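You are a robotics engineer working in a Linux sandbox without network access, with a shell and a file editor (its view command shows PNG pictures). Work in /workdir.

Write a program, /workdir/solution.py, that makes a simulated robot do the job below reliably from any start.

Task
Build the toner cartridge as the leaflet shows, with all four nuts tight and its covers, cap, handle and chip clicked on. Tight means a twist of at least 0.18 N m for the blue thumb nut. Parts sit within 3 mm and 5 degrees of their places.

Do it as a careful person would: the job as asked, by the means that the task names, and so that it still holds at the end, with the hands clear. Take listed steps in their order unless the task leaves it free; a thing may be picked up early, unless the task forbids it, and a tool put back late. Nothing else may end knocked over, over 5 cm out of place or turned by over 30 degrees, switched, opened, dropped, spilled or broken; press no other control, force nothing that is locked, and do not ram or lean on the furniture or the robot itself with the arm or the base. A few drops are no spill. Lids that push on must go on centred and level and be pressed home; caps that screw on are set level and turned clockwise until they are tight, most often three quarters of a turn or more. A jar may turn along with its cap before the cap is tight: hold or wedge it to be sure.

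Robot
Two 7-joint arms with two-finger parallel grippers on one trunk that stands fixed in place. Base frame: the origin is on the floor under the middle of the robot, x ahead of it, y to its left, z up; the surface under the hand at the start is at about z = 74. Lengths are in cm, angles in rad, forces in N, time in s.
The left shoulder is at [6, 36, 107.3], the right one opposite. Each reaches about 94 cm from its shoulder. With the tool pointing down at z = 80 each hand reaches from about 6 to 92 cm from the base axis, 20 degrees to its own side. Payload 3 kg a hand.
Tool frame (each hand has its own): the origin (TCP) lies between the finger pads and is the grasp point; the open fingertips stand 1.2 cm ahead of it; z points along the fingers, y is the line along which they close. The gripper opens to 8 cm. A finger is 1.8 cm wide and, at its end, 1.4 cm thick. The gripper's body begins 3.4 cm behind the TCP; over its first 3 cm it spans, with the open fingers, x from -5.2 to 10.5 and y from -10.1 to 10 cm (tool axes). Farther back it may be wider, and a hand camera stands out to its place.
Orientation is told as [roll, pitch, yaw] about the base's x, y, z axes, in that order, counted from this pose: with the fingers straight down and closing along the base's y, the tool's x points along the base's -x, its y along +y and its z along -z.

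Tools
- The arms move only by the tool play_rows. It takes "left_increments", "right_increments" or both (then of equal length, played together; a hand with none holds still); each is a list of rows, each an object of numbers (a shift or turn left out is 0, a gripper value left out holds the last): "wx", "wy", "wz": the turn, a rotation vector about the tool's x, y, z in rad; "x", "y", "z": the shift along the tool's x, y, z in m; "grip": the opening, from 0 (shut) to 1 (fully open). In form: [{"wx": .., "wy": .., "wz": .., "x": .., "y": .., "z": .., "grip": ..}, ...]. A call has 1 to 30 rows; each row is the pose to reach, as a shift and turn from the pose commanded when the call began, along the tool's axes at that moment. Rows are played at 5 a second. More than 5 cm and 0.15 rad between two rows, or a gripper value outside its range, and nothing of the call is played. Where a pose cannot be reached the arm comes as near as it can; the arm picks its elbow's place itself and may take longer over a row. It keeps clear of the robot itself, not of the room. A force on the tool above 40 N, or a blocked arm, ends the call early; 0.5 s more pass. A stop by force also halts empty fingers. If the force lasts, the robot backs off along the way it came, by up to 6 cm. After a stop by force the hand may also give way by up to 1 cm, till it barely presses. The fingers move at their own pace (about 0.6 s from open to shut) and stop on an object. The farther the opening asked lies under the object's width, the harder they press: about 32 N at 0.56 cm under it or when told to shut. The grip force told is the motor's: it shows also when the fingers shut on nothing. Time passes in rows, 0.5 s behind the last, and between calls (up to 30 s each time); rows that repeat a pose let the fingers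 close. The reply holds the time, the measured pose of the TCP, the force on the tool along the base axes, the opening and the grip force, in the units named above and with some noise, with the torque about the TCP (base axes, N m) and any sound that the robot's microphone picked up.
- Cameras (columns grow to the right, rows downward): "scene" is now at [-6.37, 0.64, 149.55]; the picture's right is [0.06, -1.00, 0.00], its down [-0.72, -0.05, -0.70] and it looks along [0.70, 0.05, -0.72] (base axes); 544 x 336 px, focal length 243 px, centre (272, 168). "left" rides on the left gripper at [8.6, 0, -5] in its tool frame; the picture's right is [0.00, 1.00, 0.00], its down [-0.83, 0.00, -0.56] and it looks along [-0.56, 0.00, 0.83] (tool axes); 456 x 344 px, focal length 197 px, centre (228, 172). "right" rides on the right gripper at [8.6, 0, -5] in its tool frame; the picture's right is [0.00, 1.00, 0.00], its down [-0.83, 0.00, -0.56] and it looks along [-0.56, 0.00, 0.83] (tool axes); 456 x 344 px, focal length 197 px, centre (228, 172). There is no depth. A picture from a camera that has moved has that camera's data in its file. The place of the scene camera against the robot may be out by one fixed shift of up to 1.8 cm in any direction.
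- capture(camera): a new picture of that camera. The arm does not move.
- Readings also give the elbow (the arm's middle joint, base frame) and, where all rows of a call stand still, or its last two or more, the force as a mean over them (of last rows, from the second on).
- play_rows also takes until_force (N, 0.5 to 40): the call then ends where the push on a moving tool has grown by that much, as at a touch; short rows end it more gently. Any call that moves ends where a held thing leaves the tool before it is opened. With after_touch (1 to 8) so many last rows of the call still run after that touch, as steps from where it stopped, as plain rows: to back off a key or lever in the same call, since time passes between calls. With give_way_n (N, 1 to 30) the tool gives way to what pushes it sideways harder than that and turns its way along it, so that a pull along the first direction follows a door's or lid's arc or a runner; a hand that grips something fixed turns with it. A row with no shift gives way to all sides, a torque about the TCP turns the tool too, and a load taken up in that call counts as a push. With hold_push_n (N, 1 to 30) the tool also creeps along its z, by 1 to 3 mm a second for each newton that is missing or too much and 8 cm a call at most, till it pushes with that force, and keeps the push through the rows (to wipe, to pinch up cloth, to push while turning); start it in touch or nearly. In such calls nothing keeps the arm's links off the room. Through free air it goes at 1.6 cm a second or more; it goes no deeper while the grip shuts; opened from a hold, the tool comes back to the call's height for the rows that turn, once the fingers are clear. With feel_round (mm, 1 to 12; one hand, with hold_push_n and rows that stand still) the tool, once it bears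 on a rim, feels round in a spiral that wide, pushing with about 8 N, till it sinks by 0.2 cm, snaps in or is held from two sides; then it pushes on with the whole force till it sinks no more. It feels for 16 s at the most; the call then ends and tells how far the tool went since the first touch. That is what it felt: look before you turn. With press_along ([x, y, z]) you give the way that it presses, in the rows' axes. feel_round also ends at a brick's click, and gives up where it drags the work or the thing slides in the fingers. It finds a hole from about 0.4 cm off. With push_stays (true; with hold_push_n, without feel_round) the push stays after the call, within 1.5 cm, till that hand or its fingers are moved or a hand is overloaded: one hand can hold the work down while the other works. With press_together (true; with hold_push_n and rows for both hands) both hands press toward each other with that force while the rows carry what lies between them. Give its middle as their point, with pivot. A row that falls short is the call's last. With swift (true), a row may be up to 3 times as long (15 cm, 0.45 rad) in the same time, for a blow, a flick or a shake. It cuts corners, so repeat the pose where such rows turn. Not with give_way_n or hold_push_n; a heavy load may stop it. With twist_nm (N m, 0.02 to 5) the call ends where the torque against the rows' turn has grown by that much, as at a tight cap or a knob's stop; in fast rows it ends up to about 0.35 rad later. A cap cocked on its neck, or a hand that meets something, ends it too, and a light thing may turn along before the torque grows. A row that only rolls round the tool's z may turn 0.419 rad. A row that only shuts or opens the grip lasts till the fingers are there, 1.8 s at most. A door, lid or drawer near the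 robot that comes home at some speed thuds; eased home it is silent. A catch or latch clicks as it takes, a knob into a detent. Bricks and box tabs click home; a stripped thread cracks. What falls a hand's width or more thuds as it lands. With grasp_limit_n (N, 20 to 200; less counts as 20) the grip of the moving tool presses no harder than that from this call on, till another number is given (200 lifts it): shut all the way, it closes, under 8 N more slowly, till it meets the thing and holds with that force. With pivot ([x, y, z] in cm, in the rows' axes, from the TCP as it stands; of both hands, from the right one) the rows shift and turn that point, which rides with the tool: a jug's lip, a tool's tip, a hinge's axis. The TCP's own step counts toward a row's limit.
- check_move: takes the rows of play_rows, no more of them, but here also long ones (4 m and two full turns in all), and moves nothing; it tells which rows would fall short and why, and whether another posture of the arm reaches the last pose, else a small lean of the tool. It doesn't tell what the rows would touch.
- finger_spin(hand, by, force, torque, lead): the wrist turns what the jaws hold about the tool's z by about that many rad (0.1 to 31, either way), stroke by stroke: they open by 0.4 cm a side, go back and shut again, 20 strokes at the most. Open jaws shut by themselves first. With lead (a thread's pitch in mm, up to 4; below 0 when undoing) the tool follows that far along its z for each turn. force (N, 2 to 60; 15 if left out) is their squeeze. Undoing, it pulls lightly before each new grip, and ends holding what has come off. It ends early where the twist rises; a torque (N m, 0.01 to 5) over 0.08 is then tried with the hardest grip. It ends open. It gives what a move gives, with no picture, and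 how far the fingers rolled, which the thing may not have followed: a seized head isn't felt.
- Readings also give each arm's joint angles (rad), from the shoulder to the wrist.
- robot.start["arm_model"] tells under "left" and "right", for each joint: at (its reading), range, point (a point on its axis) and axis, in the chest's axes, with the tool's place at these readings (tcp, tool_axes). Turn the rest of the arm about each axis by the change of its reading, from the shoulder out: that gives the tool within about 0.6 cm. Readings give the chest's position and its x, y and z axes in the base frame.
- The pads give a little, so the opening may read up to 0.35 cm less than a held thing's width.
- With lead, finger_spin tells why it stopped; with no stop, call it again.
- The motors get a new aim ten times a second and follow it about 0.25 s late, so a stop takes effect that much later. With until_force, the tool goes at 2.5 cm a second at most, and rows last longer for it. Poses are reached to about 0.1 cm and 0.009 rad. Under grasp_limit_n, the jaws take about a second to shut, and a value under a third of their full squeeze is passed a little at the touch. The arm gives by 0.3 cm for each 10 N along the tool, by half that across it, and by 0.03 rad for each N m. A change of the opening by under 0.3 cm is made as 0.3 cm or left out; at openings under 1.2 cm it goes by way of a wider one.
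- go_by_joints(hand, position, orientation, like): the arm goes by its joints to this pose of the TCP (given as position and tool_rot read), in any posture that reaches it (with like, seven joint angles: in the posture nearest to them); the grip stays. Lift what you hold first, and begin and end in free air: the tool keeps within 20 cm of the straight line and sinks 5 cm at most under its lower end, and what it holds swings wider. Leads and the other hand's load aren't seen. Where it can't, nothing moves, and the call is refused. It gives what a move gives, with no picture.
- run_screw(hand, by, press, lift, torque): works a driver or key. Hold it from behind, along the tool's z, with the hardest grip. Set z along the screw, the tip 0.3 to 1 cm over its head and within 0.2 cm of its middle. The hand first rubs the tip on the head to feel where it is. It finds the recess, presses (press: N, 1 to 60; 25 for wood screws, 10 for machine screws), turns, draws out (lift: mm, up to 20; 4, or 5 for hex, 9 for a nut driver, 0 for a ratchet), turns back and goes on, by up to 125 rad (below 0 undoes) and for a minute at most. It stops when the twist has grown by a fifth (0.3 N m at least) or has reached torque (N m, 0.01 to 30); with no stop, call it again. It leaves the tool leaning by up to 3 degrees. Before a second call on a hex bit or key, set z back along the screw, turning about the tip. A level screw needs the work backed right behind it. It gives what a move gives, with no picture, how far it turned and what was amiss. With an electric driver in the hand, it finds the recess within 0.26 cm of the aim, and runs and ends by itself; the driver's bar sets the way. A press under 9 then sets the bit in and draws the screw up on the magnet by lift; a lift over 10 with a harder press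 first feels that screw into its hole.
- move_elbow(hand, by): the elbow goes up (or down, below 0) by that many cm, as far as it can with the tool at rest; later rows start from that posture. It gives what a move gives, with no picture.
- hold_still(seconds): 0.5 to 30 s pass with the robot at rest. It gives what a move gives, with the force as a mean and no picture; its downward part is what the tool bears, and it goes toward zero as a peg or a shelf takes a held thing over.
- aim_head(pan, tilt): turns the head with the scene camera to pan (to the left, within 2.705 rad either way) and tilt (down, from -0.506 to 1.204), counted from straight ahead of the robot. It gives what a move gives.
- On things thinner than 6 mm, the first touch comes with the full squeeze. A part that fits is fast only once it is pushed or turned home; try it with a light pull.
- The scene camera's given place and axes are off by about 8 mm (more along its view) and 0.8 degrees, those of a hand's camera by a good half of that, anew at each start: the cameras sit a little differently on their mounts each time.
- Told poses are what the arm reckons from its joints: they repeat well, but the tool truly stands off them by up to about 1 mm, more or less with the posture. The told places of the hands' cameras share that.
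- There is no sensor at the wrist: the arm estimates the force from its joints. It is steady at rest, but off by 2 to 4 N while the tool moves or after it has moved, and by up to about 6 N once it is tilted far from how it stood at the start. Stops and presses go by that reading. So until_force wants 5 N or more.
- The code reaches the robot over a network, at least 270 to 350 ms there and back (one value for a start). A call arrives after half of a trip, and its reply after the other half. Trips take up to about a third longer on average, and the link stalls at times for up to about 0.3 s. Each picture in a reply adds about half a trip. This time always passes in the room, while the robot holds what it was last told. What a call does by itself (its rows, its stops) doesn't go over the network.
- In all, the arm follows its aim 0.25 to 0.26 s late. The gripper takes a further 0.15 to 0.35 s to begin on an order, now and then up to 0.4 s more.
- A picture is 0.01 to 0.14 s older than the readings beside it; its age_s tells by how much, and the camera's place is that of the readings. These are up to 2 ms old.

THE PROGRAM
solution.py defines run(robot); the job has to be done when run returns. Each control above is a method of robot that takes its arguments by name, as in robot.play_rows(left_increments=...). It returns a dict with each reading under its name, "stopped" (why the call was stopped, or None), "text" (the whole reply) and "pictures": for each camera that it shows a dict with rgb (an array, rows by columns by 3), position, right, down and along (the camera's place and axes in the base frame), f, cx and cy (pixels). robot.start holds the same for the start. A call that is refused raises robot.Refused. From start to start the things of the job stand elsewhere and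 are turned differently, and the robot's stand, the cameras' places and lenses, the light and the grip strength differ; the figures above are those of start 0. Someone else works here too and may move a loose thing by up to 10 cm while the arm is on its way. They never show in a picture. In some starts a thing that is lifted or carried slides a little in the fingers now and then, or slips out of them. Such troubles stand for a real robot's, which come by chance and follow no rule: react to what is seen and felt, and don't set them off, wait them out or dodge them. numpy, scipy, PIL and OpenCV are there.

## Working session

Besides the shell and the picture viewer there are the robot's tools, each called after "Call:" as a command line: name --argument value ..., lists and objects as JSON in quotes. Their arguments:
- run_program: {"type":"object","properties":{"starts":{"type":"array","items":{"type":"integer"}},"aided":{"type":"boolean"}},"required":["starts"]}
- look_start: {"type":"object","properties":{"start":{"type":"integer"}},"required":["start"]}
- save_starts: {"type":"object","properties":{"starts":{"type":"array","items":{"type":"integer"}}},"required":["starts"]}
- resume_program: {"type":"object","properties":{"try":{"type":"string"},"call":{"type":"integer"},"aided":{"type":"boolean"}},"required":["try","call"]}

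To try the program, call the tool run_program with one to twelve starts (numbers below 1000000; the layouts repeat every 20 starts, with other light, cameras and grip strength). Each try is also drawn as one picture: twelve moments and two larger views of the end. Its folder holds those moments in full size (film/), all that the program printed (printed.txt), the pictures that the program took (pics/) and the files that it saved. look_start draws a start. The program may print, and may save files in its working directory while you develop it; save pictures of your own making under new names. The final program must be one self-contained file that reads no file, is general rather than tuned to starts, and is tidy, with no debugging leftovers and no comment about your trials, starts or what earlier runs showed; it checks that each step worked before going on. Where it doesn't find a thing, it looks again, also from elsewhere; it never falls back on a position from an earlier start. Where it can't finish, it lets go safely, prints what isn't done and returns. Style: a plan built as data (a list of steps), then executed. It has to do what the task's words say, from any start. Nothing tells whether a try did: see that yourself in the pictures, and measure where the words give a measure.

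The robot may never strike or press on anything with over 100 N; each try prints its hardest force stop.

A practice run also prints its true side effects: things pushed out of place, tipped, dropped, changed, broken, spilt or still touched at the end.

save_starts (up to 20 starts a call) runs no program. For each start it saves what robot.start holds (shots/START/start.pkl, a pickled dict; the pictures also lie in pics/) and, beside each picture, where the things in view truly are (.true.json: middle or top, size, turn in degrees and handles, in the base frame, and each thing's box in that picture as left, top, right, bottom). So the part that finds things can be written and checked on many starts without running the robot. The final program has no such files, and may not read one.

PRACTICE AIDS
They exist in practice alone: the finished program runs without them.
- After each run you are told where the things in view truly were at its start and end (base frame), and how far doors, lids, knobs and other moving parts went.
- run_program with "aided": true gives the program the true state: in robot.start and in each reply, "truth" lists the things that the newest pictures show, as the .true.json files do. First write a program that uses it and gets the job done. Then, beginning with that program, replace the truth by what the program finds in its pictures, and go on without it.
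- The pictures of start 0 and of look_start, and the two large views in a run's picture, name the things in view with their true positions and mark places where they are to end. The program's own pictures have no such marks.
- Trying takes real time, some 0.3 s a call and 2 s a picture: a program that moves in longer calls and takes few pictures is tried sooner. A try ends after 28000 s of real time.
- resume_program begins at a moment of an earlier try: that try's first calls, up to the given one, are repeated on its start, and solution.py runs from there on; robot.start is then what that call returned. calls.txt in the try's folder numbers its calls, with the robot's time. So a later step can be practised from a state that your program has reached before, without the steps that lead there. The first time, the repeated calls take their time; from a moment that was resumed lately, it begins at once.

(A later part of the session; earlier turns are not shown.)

```bash
cd /workdir; cat src/10_geometry.py src/30_fit.py; cat dev.py
```

```text
"""Builds the toner cartridge of the leaflet with two arms.

Lengths are in cm, angles in rad. A pose is a 4 x 4 matrix; "up" is the base's z.
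"""
import itertools
import math
from dataclasses import dataclass, field

import cv2
import numpy as np
from scipy import ndimage
from scipy.spatial.transform import Rotation

# ---------------------------------------------------------------- geometry

X, Y, Z = np.eye(3)
HALF = math.pi / 2


def unit(v):
    return v / np.maximum(np.linalg.norm(v, axis=-1, keepdims=True), 1e-9)


def wrap(angle):
    return (angle + math.pi) % (2 * math.pi) - math.pi


def pose(at=(0, 0, 0), turn=None):
    out = np.eye(4)
    out[:3, 3] = at
    if turn is not None:
        out[:3, :3] = turn
    return out


def shift(x=0.0, y=0.0, z=0.0):
    return pose((x, y, z))


def spin(vector):
    return pose(turn=cv2.Rodrigues(np.array(vector, float))[0])


def flat(x, y, z, yaw=0.0):
    return shift(x, y, z) @ spin(Z * yaw)


def inverse(frame):
    return pose(-frame[:3, :3].T @ frame[:3, 3], frame[:3, :3].T)


def apply(frame, points):
    return np.asarray(points, float) @ frame[:3, :3].T + frame[:3, 3]


def twist(frame):
    """Shift and rotation vector of a pose."""
    return np.r_[frame[:3, 3], Rotation.from_matrix(frame[:3, :3]).as_rotvec()]


def untwist(six):
    return shift(*six[:3]) @ spin(six[3:])


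def heading(frame):
    return math.atan2(frame[1, 0], frame[0, 0])


def slant(frame):
    """Angle between a pose's z and the vertical."""
    return math.acos(np.clip(frame[2, 2], -1, 1))


def turn_between(a, b):
    """The shortest turn that takes direction a to direction b."""
    axis = np.cross(a, b)
    if np.linalg.norm(axis) < 1e-6:
        axis = np.cross(a, np.eye(3)[np.argmin(np.abs(a))])
    return spin(unit(axis) * math.acos(np.clip(np.dot(a, b), -1, 1)))


def spaced(low, high, step):
    count = max(1, int(round((high - low) / step)))
    return low + (np.arange(count) + 0.5) * (high - low) / count


def grid(*axes):
    return np.stack(np.meshgrid(*axes, indexing="ij"), -1).reshape(-1, len(axes))


class Shape:
    """A thing made of boxes and rods along its axes, with the edges that show in pictures."""

    def __init__(self, step=0.5):
        self.step = step
        self.boxes = np.zeros((0, 2, 3))
        self.rods = []
        self.points = np.zeros((0, 3))
        self.tangents = np.zeros((0, 3))
        self.outlined = []

    def line(self, a, b):
        a, b = np.array(a, float), np.array(b, float)
        length = np.linalg.norm(b - a)
        points = a + np.outer(spaced(0, length, self.step), unit(b - a))
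        self.points = np.r_[self.points, points]
        self.tangents = np.r_[self.tangents, np.tile(unit(b - a), (len(points), 1))]
        return self

    def loop(self, xs, ys, zs):
        """A rectangle: one of the three is a number, the others are ranges."""
        corners = grid(*[np.atleast_1d(v) for v in (xs, ys, zs)])
        for a, b in ((0, 1), (1, 3), (3, 2), (2, 0)):
            self.line(corners[a], corners[b])
        return self

    def ring(self, centre, axis, radius):
        u, v = np.eye(3)[(axis + 1) % 3], np.eye(3)[(axis + 2) % 3]
        angles = spaced(0, 2 * math.pi, min(self.step / radius, 0.5))[:, None]
        self.points = np.r_[self.points, centre + radius * (u * np.cos(angles) + v * np.sin(angles))]
        self.tangents = np.r_[self.tangents, v * np.cos(angles) - u * np.sin(angles)]
        return self

    def box(self, xs, ys, zs, edges="all"):
        xs, ys, zs = sorted(xs), sorted(ys), sorted(zs)
        self.boxes = np.r_[self.boxes, np.array([xs, ys, zs], float).T[None]]
        if edges:
            self.loop(xs, ys, zs[1])
        if edges == "all":
            self.loop(xs, ys, zs[0])
            for x, y in itertools.product(xs, ys):
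                self.line((x, y, zs[0]), (x, y, zs[1]))
        return self

    def rod(self, centre, axis, span, radius, rims=(0, 1), sides=True):
        rod = (np.array(centre, float), axis, sorted(span), radius)
        self.rods.append(rod)
        if sides:
            self.outlined.append(rod)
        for end in rims:
            self.ring(rod[0] + np.eye(3)[axis] * span[end], axis, radius)
        return self

    def edges(self, eye):
        """Edge points and their directions, with the outlines of the rods as seen from eye."""
        points, tangents = [self.points], [self.tangents]
        for centre, axis, span, radius in self.outlined:
            along = np.eye(3)[axis]
            out = (eye - centre) * (1 - along)
            near = min(radius / max(np.linalg.norm(out), 1e-6), 1.0)
            stations = centre + np.outer(spaced(*span, self.step), along)
            for side in (-1, 1):
                rim = near * unit(out) + side * math.sqrt(1 - near ** 2) * np.cross(along, unit(out))
                points.append(stations + radius * rim)
                tangents.append(np.tile(along, (len(stations), 1)))
        return np.concatenate(points), np.concatenate(tangents)

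    def hides(self, eye, points, grow=-0.03):
        """Which of the points lie behind this shape as seen from eye."""
        rays = points - eye
        rays = np.where(np.abs(rays) < 1e-9, 1e-9, rays)
        a = (self.boxes[None, :, 0] - grow - eye) / rays[:, None]
        b = (self.boxes[None, :, 1] + grow - eye) / rays[:, None]
        enter, leave = np.minimum(a, b).max(2), np.maximum(a, b).min(2)
        hidden = ((enter < leave) & (enter < 1) & (leave > 0)).any(1)
        for centre, axis, span, radius in self.rods:
            across = 1 - np.eye(3)[axis]
            start, way = (eye - centre) * across, rays * across
            square = (way ** 2).sum(1) + 1e-12
            middle = -(way @ start) / square
            spread = middle ** 2 - (start @ start - (radius + grow) ** 2) / square
            half = np.sqrt(np.maximum(spread, 0))
            ends = (centre[axis] + np.array([span[0] - grow, span[1] + grow]) - eye[axis]) / rays[:, axis, None]
            enter, leave = np.maximum(middle - half, ends.min(1)), np.minimum(middle + half, ends.max(1))
            hidden |= (enter < leave) & (enter < 1) & (leave > 0)
        return hidden

    def distance(self, points):
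        """How far each point is from this shape; below zero inside it."""
        middles, halves = self.boxes.mean(1), (self.boxes[:, 1] - self.boxes[:, 0]) / 2
        gaps = [np.abs(points[:, None] - middles) - halves]
        for centre, axis, span, radius in self.rods:
            offset = points - centre
            radial = np.linalg.norm(np.delete(offset, axis, 1), axis=1) - radius
            axial = np.abs(offset[:, axis] - np.mean(span)) - (span[1] - span[0]) / 2
            gaps.append(np.stack([radial, axial, np.minimum(axial, 0)], 1)[:, None])
        gaps = np.concatenate(gaps, 1)
        return (np.linalg.norm(np.maximum(gaps, 0), axis=2) + np.minimum(gaps.max(2), 0)).min(1)

    def solids(self):
        """The corner points of each convex piece."""
        out = [grid(*box.T) for box in self.boxes]
        angles = spaced(0, 2 * math.pi, 0.4)[:, None]
        for centre, axis, span, radius in self.rods:
            along, u, v = np.roll(np.eye(3), -axis, 0)
            rim = centre + radius * (u * np.cos(angles) + v * np.sin(angles))
            out.append(np.r_[rim + along * span[0], rim + along * span[1]])
        return out


# ---------------------------------------------------------------- fitting shapes to pictures

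class Picture:
    """A picture, the pose of its camera (right, down, along), and what stood in front of it."""

    def __init__(self, data, name, mount=np.eye(4), hands=()):
        axes = np.stack([data["right"], data["down"], data["along"]], 1)
        self.name = name
        self.told = pose(data["position"], Rotation.from_matrix(axes).as_matrix())
        self.camera = self.told @ mount
        self.focal, self.middle = data["f"], np.array([data["cx"], data["cy"]])
        self.rgb = np.asarray(data["rgb"], np.float32)
        self.size = np.array(self.rgb.shape[1::-1])
        self.hands = list(hands)
        self.slopes = {}

    @property
    def eye(self):
        return self.camera[:3, 3]

    def project(self, points):
        local = (points - self.eye) @ self.camera[:3, :3]
        return self.middle + self.focal * local[..., :2] / np.maximum(local[..., 2:], 1e-3)

    def rays(self, pixels):
        flat_part = (np.asarray(pixels, float) - self.middle) / self.focal
        return unit(np.concatenate([flat_part, np.ones_like(flat_part[..., :1])], -1) @ self.camera[:3, :3].T)

    def on_level(self, pixels, height):
        rays = self.rays(pixels)
        return self.eye + rays * (height - self.eye[2]) / np.minimum(rays[..., 2:], -1e-3)

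    def inside(self, pixels, border=3):
        return ((pixels > border) & (pixels < self.size - border)).all(-1)

    def shows(self, points, others=()):
        """Which points are in the picture and not behind a hand or another body."""
        shown = self.inside(self.project(points))
        for shape, frame in self.hands + list(others):
            back = inverse(frame)
            shown[shown] = ~shape.hides(apply(back, self.eye), apply(back, points[shown]), 0.08)
        return shown

    def sample(self, pixels, image=None):
        """Values of the picture, or of an image of its size, at these pixels."""
        image = self.rgb if image is None else image
        spots = pixels.reshape(-1, 2).astype(np.float32) - 0.5
        padded = np.resize(spots, (-(-max(len(spots), 1) // 512) * 512, 2)).reshape(-1, 512, 2)
        values = cv2.remap(image, padded, None, cv2.INTER_LINEAR, borderMode=cv2.BORDER_REPLICATE)
        return values.reshape((-1,) + image.shape[2:])[:len(spots)].reshape(pixels.shape[:-1] + image.shape[2:])

    def slope_field(self, blur):
        """Edge strength and direction (as a doubled angle) at each pixel, spread by blur pixels."""
        if blur not in self.slopes:
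            smooth = cv2.GaussianBlur(np.sqrt(self.rgb + 10), (0, 0), 0.8)
            gx, gy = (cv2.Sobel(smooth, cv2.CV_32F, *order) / 8 for order in ((1, 0), (0, 1)))
            xx, yy, xy = (gx * gx).sum(2), (gy * gy).sum(2), (gx * gy).sum(2)
            doubled = np.stack([xx - yy, 2 * xy], -1) / (xx + yy + 0.25)[..., None]
            self.slopes[blur] = cv2.GaussianBlur(doubled, (0, 0), blur) * math.hypot(1, blur / 1.2)
        return self.slopes[blur]

    def edges_of(self, shape, frame, others=()):
        """The edge points of a body that should show, their pixels and the normals there."""
        eye = apply(inverse(frame), self.eye)
        points, tangents = shape.edges(eye)
        keep = self.inside(self.project(apply(frame, points)))
        keep[keep] = ~shape.hides(eye, points[keep])
        keep[keep] = self.shows(apply(frame, points[keep]), others)
        points, tangents = apply(frame, points[keep]), tangents[keep] @ frame[:3, :3].T
        pixels = self.project(points)
        ways = self.project(points + 0.01 * tangents) - pixels
        seen_across = np.linalg.norm(np.cross(unit(points - self.eye), tangents), axis=1) > 0.25
        normals = unit(ways)[:, ::-1] * [1, -1]
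        return points[seen_across], pixels[seen_across], normals[seen_across]

    def nearest_edges(self, pixels, normals, reach):
        """For each pixel, how far along its normal the likeliest edge lies, and its strength."""
        steps = np.arange(-reach - 1.0, reach + 1.01, 0.5)
        spots = pixels[:, None] + normals[:, None] * steps[:, None]
        sideways = (normals[:, ::-1] * [1, -1])[:, None]
        profile = sum(self.sample(spots + sideways * side) for side in (-0.8, 0, 0.8)) / 3
        slope = np.linalg.norm(ndimage.gaussian_filter1d(profile, 1.0, axis=1, order=1), axis=2) * 2
        left, centre, right = slope[:, :-2], slope[:, 1:-1], slope[:, 2:]
        peak = (centre > left) & (centre >= right) & (centre > 0.2 * slope.max(1, keepdims=True))
        merit = peak * np.sqrt(centre) * np.exp(-(steps[1:-1] / reach) ** 2)
        rows, best = np.arange(len(pixels)), merit.argmax(1)
        a, b, c = left[rows, best], centre[rows, best], right[rows, best]
        offset = steps[1:-1][best] + 0.25 * (a - c) / np.minimum(a - 2 * b + c, -1e-6)
        found = merit[rows, best] > 0
        return np.where(found, offset, reach), b * found


@dataclass(eq=False)
class Body:
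    """A shape at a pose. play: how far a fit may shift and turn it along its own axes."""
    shape: Shape
    frame: np.ndarray
    play: tuple = (1e-4,) * 6
    match: float = 0.0
    count: int = 0
    doubt: np.ndarray = field(default_factory=lambda: np.ones(6))


def fit(pictures, bodies, others=(), mounts=None, reaches=(5, 3, 2, 1.5, 1.5)):
    """Moves the bodies until their edges lie on those in the pictures.

    mounts names the cameras that may be corrected too, each with its play. Sets each body's match,
    the share of its edge points that lie on an edge, and returns the cameras' corrections.
    """
    mounts = mounts or {}
    slots = {name: 6 * (len(bodies) + i) for i, name in enumerate(mounts)}
    weights = 1 / np.concatenate([body.play for body in bodies] + list(mounts.values())) ** 2
    state = np.zeros(len(weights))
    frames, cameras = [body.frame for body in bodies], [picture.camera for picture in pictures]
    for reach in reaches:
        rows, errors, strengths, owners = [], [], [], []
        for picture, (i, body) in itertools.product(pictures, enumerate(bodies)):
            rest = [(b.shape, b.frame) for b in bodies if b is not body] + list(others)
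            points, pixels, normals = picture.edges_of(body.shape, body.frame, rest)
            error, strength = picture.nearest_edges(pixels, normals, reach)
            local = (points - picture.eye) @ picture.camera[:3, :3]
            pull = np.c_[normals, -(normals * local[:, :2]).sum(1) / local[:, 2]] * picture.focal / local[:, 2:]
            own = pull @ picture.camera[:3, :3].T @ body.frame[:3, :3]
            row = np.zeros((len(points), len(state)))
            row[:, 6 * i:6 * i + 6] = np.c_[own, np.cross(apply(inverse(body.frame), points), own)]
            if picture.name in slots:
                row[:, slots[picture.name]:slots[picture.name] + 6] = -np.c_[pull, np.cross(local, pull)]
            rows.append(row)
            errors.append(error)
            strengths.append(strength)
            owners.append(np.full(len(points), i))
        rows, errors, strengths, owners = map(np.concatenate, (rows, errors, strengths, owners))
        trust = strengths ** 2 / (strengths ** 2 + 8.0 ** 2)
        step = np.zeros(len(state))
        for scale in (0.6, 0.4, 0.3, 0.3):
            weight = trust / (1 + ((errors - rows @ step) / (scale * reach)) ** 2) ** 2
            normal = rows.T @ (rows * weight[:, None]) + np.diag(weights)
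            step = np.linalg.solve(normal, rows.T @ (weight * errors) - weights * state)
        state += step
        for i, body in enumerate(bodies):
            body.frame = frames[i] @ untwist(state[6 * i:6 * i + 6])
        for picture, camera in zip(pictures, cameras):
            if picture.name in slots:
                picture.camera = camera @ untwist(state[slots[picture.name]:][:6])
    on_edge = (strengths > 4) * np.exp(-((errors - rows @ step) / 0.9) ** 2)
    doubt = np.sqrt(np.diag(np.linalg.inv(normal)))
    for i, body in enumerate(bodies):
        body.count = int((owners == i).sum())
        body.match = float(on_edge[owners == i].sum() / max(body.count, 12))
        body.doubt = doubt[6 * i:6 * i + 6]
    return {name: untwist(state[slot:slot + 6]) for name, slot in slots.items()}
import glob,pickle,sys,os,time
def source(upto=99):
    return ''.join(open(f).read() for f in sorted(glob.glob('/workdir/src/[0-9]*.py')) if int(os.path.basename(f)[:2])<=upto)
exec(compile(source(),'/workdir/v/all.py','exec'));open('/workdir/v/all.py','w').write(source())
np.set_printoptions(precision=3,suppress=True,linewidth=170)
def load(f): return pickle.load(open(f,'rb'))
def overlay(pic,bodies,others=(),s=2,gam=0.7,crop=None,flip=True,pad=15):
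    im=cv2.resize((255*(pic.rgb/255)**gam).astype(np.uint8)[:,:,::-1],None,fx=s,fy=s,interpolation=cv2.INTER_CUBIC);allp=[]
    for b in bodies:
        rest=[(c.shape,c.frame) for c in bodies if c is not b]+list(others)
        pts,px,n=pic.edges_of(b.shape,b.frame,rest);allp.append(px)
        e,st=pic.nearest_edges(px,n,1.5)
        for p,ee,ss in zip(px,e,st):
            cv2.circle(im,(int((p[0]*s-.5)*16),int((p[1]*s-.5)*16)),12 if s<3 else 18,(0,255,0) if abs(ee)<.7 and ss>4 else (0,0,255),-1,cv2.LINE_AA,4)
    if crop=='auto':
        a=np.concatenate(allp)
        crop=(*np.maximum(a.min(0)-pad,0),*(a.max(0)+pad)) if len(a) else (0,0,50,50)
    if crop is not None: c=[int(x*s) for x in crop];im=im[c[1]:c[3],c[0]:c[2]]
    return np.ascontiguousarray(im[::-1,::-1] if flip and pic.name!='scene' else im)
def tile(ims,out,cols=1):
    rows=[ims[i:i+cols] for i in range(0,len(ims),cols)]
    W=max(sum(i.shape[1] for i in r) for r in rows);M=np.zeros((sum(max(i.shape[0] for i in r) for r in rows),W,3),np.uint8);y=0
    for r in rows:
        x=0
        for i in r: M[y:y+i.shape[0],x:x+i.shape[1]]=i;x+=i.shape[1]
        y+=max(i.shape[0] for i in r)
    cv2.imwrite(out,M)
def toolpose(r,h): return pose(r[h+'_position'],Rotation.from_euler('xyz',r[h+'_tool_rot']).as_matrix()@np.diag([-1.,1,-1]))
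CAL=load('/workdir/cal203.pkl')
def P203(i,f=None):
    h='right' if i<32 else 'left';d=load(f or f'/workdir/runs/007_start203/w{i:02d}.pkl')
    p=Picture(d['pic'],h,untwist(CAL[h,6][:6]));p.tool=toolpose(d['r'],h);p.opening=d['r'][h+'_opening']
    return p
def fit_dims(build,P,items,free=None,reaches=(3,2,1.5,1.5),prior=0.3):
    """items: list of (pictures, Body, others[, build args]); alternates joint GN on dims + body poses"""
    keys=free or list(P);P=dict(P);P0=dict(P)
    for reach in reaches:
        A=[];E=[];S=[]
        for k,it in enumerate(items):
            pics,body,others=it[:3];arg=it[3:] 
            sh=build(P,*arg);body.shape=sh
            alt=[build({**P,q:P[q]+1e-5},*arg) for q in keys]
            for pic in pics:
                eye=apply(inverse(body.frame),pic.eye);base=sh.edges(eye)[0]
                pts,px,n=pic.edges_of(sh,body.frame,others)
                if not len(pts): continue
                from scipy.spatial import cKDTree
                idx=cKDTree(apply(body.frame,base)).query(pts)[1]
                e,st=pic.nearest_edges(px,n,reach)
                J=np.zeros((len(pts),len(keys)+6*len(items)))
                for j,a in enumerate(alt):
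                    q=a.edges(eye)[0]
                    if len(q)==len(base): J[:,j]=((pic.project(apply(body.frame,q[idx]))-px)*n).sum(1)/1e-5
                for j in range(6):
                    J[:,len(keys)+6*k+j]=((pic.project(apply(body.frame@untwist(np.eye(6)[j]*1e-5),base[idx]))-px)*n).sum(1)/1e-5
                A.append(J);E.append(e);S.append(st)
        A,E,S=map(np.concatenate,(A,E,S));tr=S**2/(S**2+64)
        w=np.r_[np.full(len(keys),1/prior**2),np.concatenate([1/np.array(it[1].play)**2 for it in items])]
        x=np.zeros(len(w));cur=np.zeros(len(w));cur[:len(keys)]=[P[q]-P0[q] for q in keys]
        for sc in (.6,.4,.3,.3):
            wt=tr/(1+((E-A@x)/(sc*reach))**2)**2;N=A.T@(A*wt[:,None])+np.diag(w);x=np.linalg.solve(N,A.T@(wt*E)-w*cur)
        for j,q in enumerate(keys): P[q]+=x[j]
        for k,it in enumerate(items): it[1].frame=it[1].frame@untwist(x[len(keys)+6*k:][:6])
    sd=np.sqrt(np.diag(np.linalg.inv(N)))
    print(' '.join(f'{q}={P[q]:.3f}'+(f'(±{sd[j]:.2f})' if sd[j]>.03 else '') for j,q in enumerate(keys)),'| med',round(float(np.median(np.abs(E))),3))
    for it in items: it[1].shape=build(P,*it[3:])
    return P
```

```bash
cd /workdir; cat g.py lib0.py views1.py; cat solution.py | head -80
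```

```text
import numpy as np,pickle,cv2
def load(f): return pickle.load(open(f,'rb'))
def ray(p,u,v):
    d=p['along']+p['right']*(u-p['cx'])/p['f']+p['down']*(v-p['cy'])/p['f']
    return np.array(p['position']),d/np.linalg.norm(d)
def proj(p,X):
    d=np.asarray(X,float)-p['position']; z=d@p['along']
    return np.stack([p['cx']+p['f']*(d@p['right'])/z,p['cy']+p['f']*(d@p['down'])/z],-1)
def tri(rs):
    A=np.zeros((3,3));b=np.zeros(3)
    for o,d in rs:
        M=np.eye(3)-np.outer(d,d);A+=M;b+=M@o
    X=np.linalg.solve(A,b)
    return X,[round(float(np.linalg.norm(np.cross(X-o,d))),3) for o,d in rs]
def onz(p,u,v,z):
    o,d=ray(p,u,v); return o+d*(z-o[2])/d[2]
from scipy.spatial.transform import Rotation as Rot
def fix(p,x):
    p=dict(p);B=np.stack([p['right'],p['down'],p['along']],1)
    U,_,V=np.linalg.svd(B);B=U@V
    p['position']=p['position']+B@x[:3]
    B=B@Rot.from_rotvec(x[3:6]).as_matrix()
    p['right'],p['down'],p['along']=B.T
    return p
def W(i):
    C=load('/workdir/cal203.pkl')
    return fix(load(f'/workdir/runs/007_start203/w{i:02d}.pkl')['pic'],C['right' if i<32 else 'left',6])
def rect(p,o,ex,ey,xr,yr,s=50,gam=0.6,grid=1,gain=1):
    """image of plane o+a*ex+b*ey ; a right, b up"""
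    a=xr[0]+(np.arange(int((xr[1]-xr[0])*s))+.5)/s;b=yr[1]-(np.arange(int((yr[1]-yr[0])*s))+.5)/s
    X=np.array(o,float)+a[None,:,None]*np.array(ex,float)+b[:,None,None]*np.array(ey,float)
    uv=(proj(p,X)-0.5).astype(np.float32)
    im=cv2.remap(p['rgb'],uv[...,0],uv[...,1],cv2.INTER_CUBIC)
    im=np.clip(255*gain*(im/255.)**gam,0,255).astype(np.uint8)[:,:,::-1].copy()
    if grid:
      for x in np.arange(np.ceil(xr[0]),xr[1],grid):
        u=int(round((x-xr[0])*s));cv2.putText(im,f'{x:g}',(u+2,12),0,0.4,(0,0,255),1)
        for y in np.arange(np.ceil(yr[0]),yr[1],grid):
            v=int(round((yr[1]-y)*s));cv2.drawMarker(im,(u,v),(0,0,255),cv2.MARKER_CROSS,5,1)
      for y in np.arange(np.ceil(yr[0]),yr[1],grid):
        v=int(round((yr[1]-y)*s));cv2.putText(im,f'{y:g}',(2,v-2),0,0.4,(0,0,255),1)
    return im
def tile(ims,out,cols=1):
    h=max(i.shape[0] for i in ims);w=max(i.shape[1] for i in ims);rows=-(-len(ims)//cols)
    M=np.zeros((rows*h,cols*w,3),np.uint8)
    for k,i in enumerate(ims): M[k//cols*h:k//cols*h+i.shape[0],k%cols*w:k%cols*w+i.shape[1]]=i
    cv2.imwrite(out,M)
import numpy as np, json, pickle, cv2, time
from scipy.spatial.transform import Rotation as Rot
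R0=np.diag([-1.,1.,-1.])
def rpy2R(r): return Rot.from_euler('xyz',r).as_matrix()@R0
def R2rpy(R): return Rot.from_matrix(R@R0).as_euler('xyz')
CAM=np.array([8.6,0,-5.])
class B:
    def __init__(s,robot):
        s.r=robot; s.last=robot.start; s.n=0
    def pose(s,h):
        return np.array(s.last[h+'_position'],float), rpy2R(s.last[h+'_tool_rot'])
    def rows(s,h,p,R,grip=None,v=4.0,w=0.13):
        p0,Ra=s.pose(h)
        d=Ra.T@(np.array(p,float)-p0); rv=Rot.from_matrix(Ra.T@R).as_rotvec()
        n=int(max(1,np.ceil(np.linalg.norm(d)/v),np.ceil(np.linalg.norm(rv)/w)))
        out=[]
        for i in range(1,n+1):
            t=i/n
            row=dict(x=d[0]*t/100,y=d[1]*t/100,z=d[2]*t/100,wx=rv[0]*t,wy=rv[1]*t,wz=rv[2]*t)
            if grip is not None: row['grip']=grip
            out.append(row)
        return out
    def move(s,h,p,R,grip=None,v=4.0,w=0.13,**kw):
        while True:
            rows=s.rows(h,p,R,grip,v,w)
            s.last=s.r.play_rows(**{h+'_increments':rows[:30]},**kw)
            if s.last['stopped']: print('STOP',s.last['stopped'])
            if len(rows)<=30 or s.last['stopped']: break
        p1,R1=s.pose(h)
        print(h,'at',p1,np.round(R2rpy(R1),3),'err',np.round(p1-p,2),'F',s.last[h+'_ft_force'],'q',s.last[h+'_joint angles'],'pics',list(s.last.get('pictures',{})))
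        return s.last
    def snap(s,cam,name):
        r=s.r.capture(camera=cam)
        pic=r['pictures'][cam]
        pickle.dump({'pic':pic,'truth':r.get('truth'),'r':{k:v for k,v in r.items() if k not in('pictures','truth')}},open(f'{name}.pkl','wb'))
        cv2.imwrite(f'{name}.png',pic['rgb'][::-1,::-1,::-1] if cam!='scene' else pic['rgb'][:,:,::-1])
        return pic
    def look(s,h,campos,rpy,name,**kw):
        R=rpy2R(rpy)
        s.move(h,np.array(campos)-R@CAM,R,**kw)
        return s.snap(h,name)
ALONG=np.array([-0.5624,0,0.8269])
def toolR(yaw,pitch=0.,roll=0.):
    return Rot.from_euler('xyz',[roll,pitch,yaw]).as_matrix()@R0
class Kin:
    def __init__(s,start,h):
        m=start['arm_model'][h]
        s.at=np.array(m['at']);s.rng=np.array(m['range']);s.pt=np.array(m['point']);s.ax=np.array(m['axis']);s.ax/=np.linalg.norm(s.ax,axis=1)[:,None]
        s.tcp=np.array(m['tcp']);s.T=np.array(m['tool_axes']).T;s.c=np.array(start['chest position'])
    def fk(s,q):
        R=np.eye(3);t=s.c.copy();P=[];A=[]
        for i in range(7):
            p=R@s.pt[i]+t;a=R@s.ax[i];P.append(p);A.append(a)
            Q=Rot.from_rotvec(a*(q[i]-s.at[i])).as_matrix()
            R=Q@R;t=Q@(t-p)+p
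        return R@s.tcp+t,R@s.T,np.array(P),np.array(A)
    def ik(s,p,R,q):
        q=np.array(q,float)
        for it in range(60):
            p0,Ra,P,A=s.fk(q)
            e=np.r_[p-p0,30*Rot.from_matrix(R@Ra.T).as_rotvec()]
            if np.linalg.norm(e)<0.02: break
            J=np.r_[np.cross(A,p0-P).T,30*A.T]
            d=J.T@np.linalg.solve(J@J.T+4*np.eye(6),e)
            q=np.clip(q+d*min(1,0.3/np.abs(d).max()),s.rng[:,0]+.03,s.rng[:,1]-.03)
            q[3]=max(q[3],0.6)
        return q,np.linalg.norm(e)
def viewpose(target,dist,yaw,pitch,roll=0):
    R=toolR(yaw,pitch,roll); c=np.array(target,float)-R@ALONG*dist
    return c-R@CAM,R
def lowest(p,R):
    pts=[[x,y,z] for x in(-5.2,10.5) for y in(-10,10) for z in(-3.4,-8)]+[[0,4.5,1.2],[0,-4.5,1.2]]
    return (np.array(pts)@R.T+p)[:,2].min()
H=np.array([70.2,4.8,78])
VR=[]
for t,d,y,p,r in [
 (H,26,0,0.1,0),(H,22,0,0.45,0),(H,22,0.7,0.3,0),(H,22,1.4,0.3,0),(H,22,0.7,-0.1,0),(H,24,-0.6,0.1,0),(H,24,0.3,0.2,0.35),
 (H+[0,-13,0],14.5,0,0.5,0),(H+[4,-13,0],14.5,0.4,0.4,0),(H+[-4,-13,0],14.5,0,0.1,0),(H+[0,-13,0],15,1.55,0.0,0),(H+[0,-13,0],15,1.55,-0.35,0),(H+[0,-13,0],15,1.55,0.55,0),(H+[0,-13,0],16,-1.2,0.05,0),
 (H+[5,-8,0],15,0,0.1,0),(H+[-6,0,0],15,0,0.3,0),(H+[-8,8,-2],16,0.3,-0.1,0),
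 ([67,-26,76],26,0,0.2,0),([67,-26,76],26,0,0.55,0),([67,-26,76],24,1.55,0.3,0),([67,-26,76],24,-1.2,0.3,0),([67,-26,76],24,0.7,0.0,0),
 ([61,-19,76],14,0,0.55,0),([72,-19,76],14,0,0.55,0),([72,-33,76],14,0,0.55,0),([61,-33,76],14,0,0.55,0),
 ([59,-36,76],14,1.55,-0.2,0),([72,-34,76],14,1.55,-0.2,0),([67,-22,76],14,1.55,0.1,0),([67,-16,76],14,-1.3,-0.1,0),([60,-26,76],14,0,-0.3,0),([73,-16,76],14,0,0.1,0),
 ]: VR.append(('right',t,d,y,p,r))
for t,d,y,p,r in [
 (H,26,0,0.1,0),(H,22,0,0.45,0),(H,22,-0.7,0.3,0),(H,22,-1.4,0.3,0),(H,22,-0.7,-0.1,0),(H,24,0.6,0.1,0),(H,24,-0.3,0.2,-0.35),
 (H+[0,13,0],14.5,0,0.5,0),(H+[4,13,0],14.5,-0.4,0.4,0),(H+[0,13,0],15,-1.55,0.0,0),(H+[0,13,0],15,-1.55,-0.35,0),(H+[0,13,0],15,-1.55,0.55,0),(H+[0,13,0],16,1.2,0.05,0),
 (H+[-8,9,-2],15,0,0.55,0),(H+[-8,9,-2],14,0,0.0,0),(H+[-8,9,-2],14,-0.8,0.1,0),(H+[-8,9,-2],14,0.8,0.1,0),
 ([53,8,75],13,0,0.55,0),([53,8,75],13,0,0,0),([53,8,75],13,-1.2,-0.1,0),([53,8,75],13,1.2,-0.1,0),
 ([65,40,76],26,0,0.55,0),([65,40,76],24,0,0.1,0),([53,40,76],14,0,0.55,0),([53,40,76],14,0,-0.2,0),([76,40,76],14,0,0.5,0),([65,45,76],14,-1.55,0.1,0),([55,34,76],14,1.3,0.1,0),
 ]: VR.append(('left',t,d,y,p,r))
import numpy as np, json, pickle, cv2, time
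from scipy.spatial.transform import Rotation as Rot
R0=np.diag([-1.,1.,-1.])
def rpy2R(r): return Rot.from_euler('xyz',r).as_matrix()@R0
def R2rpy(R): return Rot.from_matrix(R@R0).as_euler('xyz')
CAM=np.array([8.6,0,-5.])
class B:
    def __init__(s,robot):
        s.r=robot; s.last=robot.start; s.n=0
    def pose(s,h):
        return np.array(s.last[h+'_position'],float), rpy2R(s.last[h+'_tool_rot'])
    def rows(s,h,p,R,grip=None,v=4.0,w=0.13):
        p0,Ra=s.pose(h)
        d=Ra.T@(np.array(p,float)-p0); rv=Rot.from_matrix(Ra.T@R).as_rotvec()
        n=int(max(1,np.ceil(np.linalg.norm(d)/v),np.ceil(np.linalg.norm(rv)/w)))
        out=[]
        for i in range(1,n+1):
            t=i/n
            row=dict(x=d[0]*t/100,y=d[1]*t/100,z=d[2]*t/100,wx=rv[0]*t,wy=rv[1]*t,wz=rv[2]*t)
            if grip is not None: row['grip']=grip
            out.append(row)
        return out
    def move(s,h,p,R,grip=None,v=4.0,w=0.13,**kw):
        while True:
            rows=s.rows(h,p,R,grip,v,w)
            s.last=s.r.play_rows(**{h+'_increments':rows[:30]},**kw)
            if s.last['stopped']: print('STOP',s.last['stopped'])
            if len(rows)<=30 or s.last['stopped']: break
        p1,R1=s.pose(h)
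        print(h,'at',p1,np.round(R2rpy(R1),3),'err',np.round(p1-p,2),'F',s.last[h+'_ft_force'],'q',s.last[h+'_joint angles'],'pics',list(s.last.get('pictures',{})))
        return s.last
    def snap(s,cam,name):
        r=s.r.capture(camera=cam)
        pic=r['pictures'][cam]
        pickle.dump({'pic':pic,'truth':r.get('truth'),'r':{k:v for k,v in r.items() if k not in('pictures','truth')}},open(f'{name}.pkl','wb'))
        cv2.imwrite(f'{name}.png',pic['rgb'][::-1,::-1,::-1] if cam!='scene' else pic['rgb'][:,:,::-1])
        return pic
    def look(s,h,campos,rpy,name,**kw):
        R=rpy2R(rpy)
        s.move(h,np.array(campos)-R@CAM,R,**kw)
        return s.snap(h,name)
ALONG=np.array([-0.5624,0,0.8269])
def toolR(yaw,pitch=0.,roll=0.):
    return Rot.from_euler('xyz',[roll,pitch,yaw]).as_matrix()@R0
class Kin:
    def __init__(s,start,h):
        m=start['arm_model'][h]
        s.at=np.array(m['at']);s.rng=np.array(m['range']);s.pt=np.array(m['point']);s.ax=np.array(m['axis']);s.ax/=np.linalg.norm(s.ax,axis=1)[:,None]
        s.tcp=np.array(m['tcp']);s.T=np.array(m['tool_axes']).T;s.c=np.array(start['chest position'])
    def fk(s,q):
        R=np.eye(3);t=s.c.copy();P=[];A=[]
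        for i in range(7):
            p=R@s.pt[i]+t;a=R@s.ax[i];P.append(p);A.append(a)
            Q=Rot.from_rotvec(a*(q[i]-s.at[i])).as_matrix()
            R=Q@R;t=Q@(t-p)+p
        return R@s.tcp+t,R@s.T,np.array(P),np.array(A)
    def ik(s,p,R,q):
        q=np.array(q,float)
        for it in range(60):
            p0,Ra,P,A=s.fk(q)
            e=np.r_[p-p0,30*Rot.from_matrix(R@Ra.T).as_rotvec()]
            if np.linalg.norm(e)<0.02: break
            J=np.r_[np.cross(A,p0-P).T,30*A.T]
            d=J.T@np.linalg.solve(J@J.T+4*np.eye(6),e)
            q=np.clip(q+d*min(1,0.3/np.abs(d).max()),s.rng[:,0]+.03,s.rng[:,1]-.03)
            q[3]=max(q[3],0.6)
        return q,np.linalg.norm(e)
def viewpose(target,dist,yaw,pitch,roll=0):
    R=toolR(yaw,pitch,roll); c=np.array(target,float)-R@ALONG*dist
    return c-R@CAM,R
def lowest(p,R):
    pts=[[x,y,z] for x in(-5.2,10.5) for y in(-10,10) for z in(-3.4,-8)]+[[0,4.5,1.2],[0,-4.5,1.2]]
    return (np.array(pts)@R.T+p)[:,2].min()
def run(robot):
    import builtins
    b=B(robot)
    pr=builtins.print; builtins.print=lambda *a:None
    h='right'
    for k,(P,R) in enumerate([([55,-30,95],toolR(0.5)),([62,-20,90],toolR(1.5,-0.2)),([74,-5,90],toolR(0.))]):
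        for it in range(5):
```

View /workdir/start0/pics/000_scene.png

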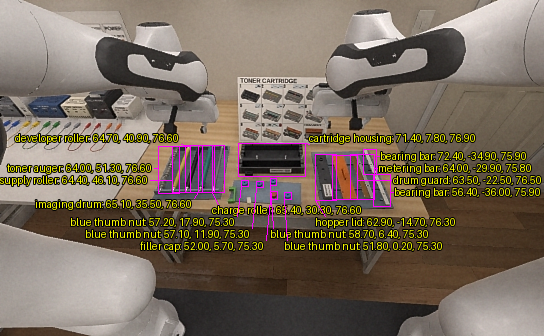

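```bash
cd /workdir; ls v runs/007_start203 | head -150; cat m.py; ls runs/003_start0 runs/004_start0 runs/002_start1
```

```text
runs/007_start203:
calls.txt
film
film.png
pics
printed.txt
solution.py
w00.pkl
w00.png
w01.pkl
w01.png
w02.pkl
w02.png
w03.pkl
w03.png
w04.pkl
w04.png
w05.pkl
w05.png
w06.pkl
w06.png
w07.pkl
w07.png
w08.pkl
w08.png
w09.pkl
w09.png
w10.pkl
w10.png
w11.pkl
w11.png
w12.pkl
w12.png
w13.pkl
w13.png
w14.pkl
w14.png
w15.pkl
w15.png
w16.pkl
w16.png
w17.pkl
w17.png
w18.pkl
w18.png
w19.pkl
w19.png
w20.pkl
w20.png
w21.pkl
w21.png
w22.pkl
w22.png
w23.pkl
w23.png
w24.pkl
w24.png
w25.pkl
w25.png
w26.pkl
w26.png
w27.pkl
w27.png
w28.pkl
w28.png
w29.pkl
w29.png
w30.pkl
w30.png
w31.pkl
w31.png
w32.pkl
w32.png
w33.pkl
w33.png
w34.pkl
w34.png
w35.pkl
w35.png
w36.pkl
w36.png
w37.pkl
w37.png
w38.pkl
w38.png
w39.pkl
w39.png
w40.pkl
w40.png
w41.pkl
w41.png
w42.pkl
w42.png
w43.pkl
w43.png
w44.pkl
w44.png
w45.pkl
w45.png
w46.pkl
w46.png
w47.pkl
w47.png
w48.pkl
w48.png
w49.pkl
w49.png
w50.pkl
w50.png
w51.pkl
w51.png
w52.pkl
w52.png
w53.pkl
w53.png
w54.pkl
w54.png
w55.pkl
w55.png
w56.pkl
w56.png
w57.pkl
w57.png
w58.pkl
w58.png
w59.pkl
w59.png

v:
L0.png
L1.png
L2.png
a.png
all.py
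b.png
w00.png
w01.png
w02.png
w03.png
w04.png
w05.png
w06.png
w07.png
w08.png
w09.png
w10.png
w11.png
w12.png
w13.png
w14.png
import sys
from PIL import Image
def montage(files,out,cols=3,scale=1,crop=None):
    ims=[Image.open(f).convert('RGB') for f in files]
    if crop: ims=[i.crop(crop) for i in ims]
    ims=[i.resize((int(i.width*scale),int(i.height*scale)),Image.BICUBIC) for i in ims]
    w=max(i.width for i in ims);h=max(i.height for i in ims)
    rows=(len(ims)+cols-1)//cols
    M=Image.new('RGB',(w*cols,h*rows))
    for k,i in enumerate(ims): M.paste(i,((k%cols)*w,(k//cols)*h))
    M.save(out)
if __name__=='__main__':
    out=sys.argv[1];cols=int(sys.argv[2]);scale=float(sys.argv[3])
    montage(sys.argv[4:],out,cols,scale)
runs/002_start1:
pics

runs/003_start0:
a0.pkl
a0.png
a1.pkl
a1.png
a2.pkl
a2.png
a3.pkl
a3.png
a4.pkl
a4.png
calls.txt
film
film.png
pics
printed.txt
solution.py

runs/004_start0:
L0_0.pkl
L0_0.png
L0_1.pkl
L0_1.png
L0_2.pkl
L0_2.png
L0_3.pkl
L0_3.png
L1_0.pkl
L1_0.png
L1_1.pkl
L1_1.png
L1_2.pkl
L1_2.png
L1_3.pkl
L1_3.png
L2_0.pkl
L2_0.png
L2_1.pkl
L2_1.png
L2_2.pkl
L2_2.png
L2_3.pkl
L2_3.png
calls.txt
film
film.png
pics
printed.txt
solution.py
```

```bash
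cd /workdir; python3 -c "
from PIL import Image
for f in ['L0','L1','L2']: print(Image.open(f'v/{f}.png').size)
"; python3 m.py v/a.png 3 1.3 runs/007_start203/w0{0,1,2,7,8,9}.png runs/007_start203/w1{0,1,6}.png
```

```text
(1800, 1320)
(1800, 1320)
(1800, 1320)
```

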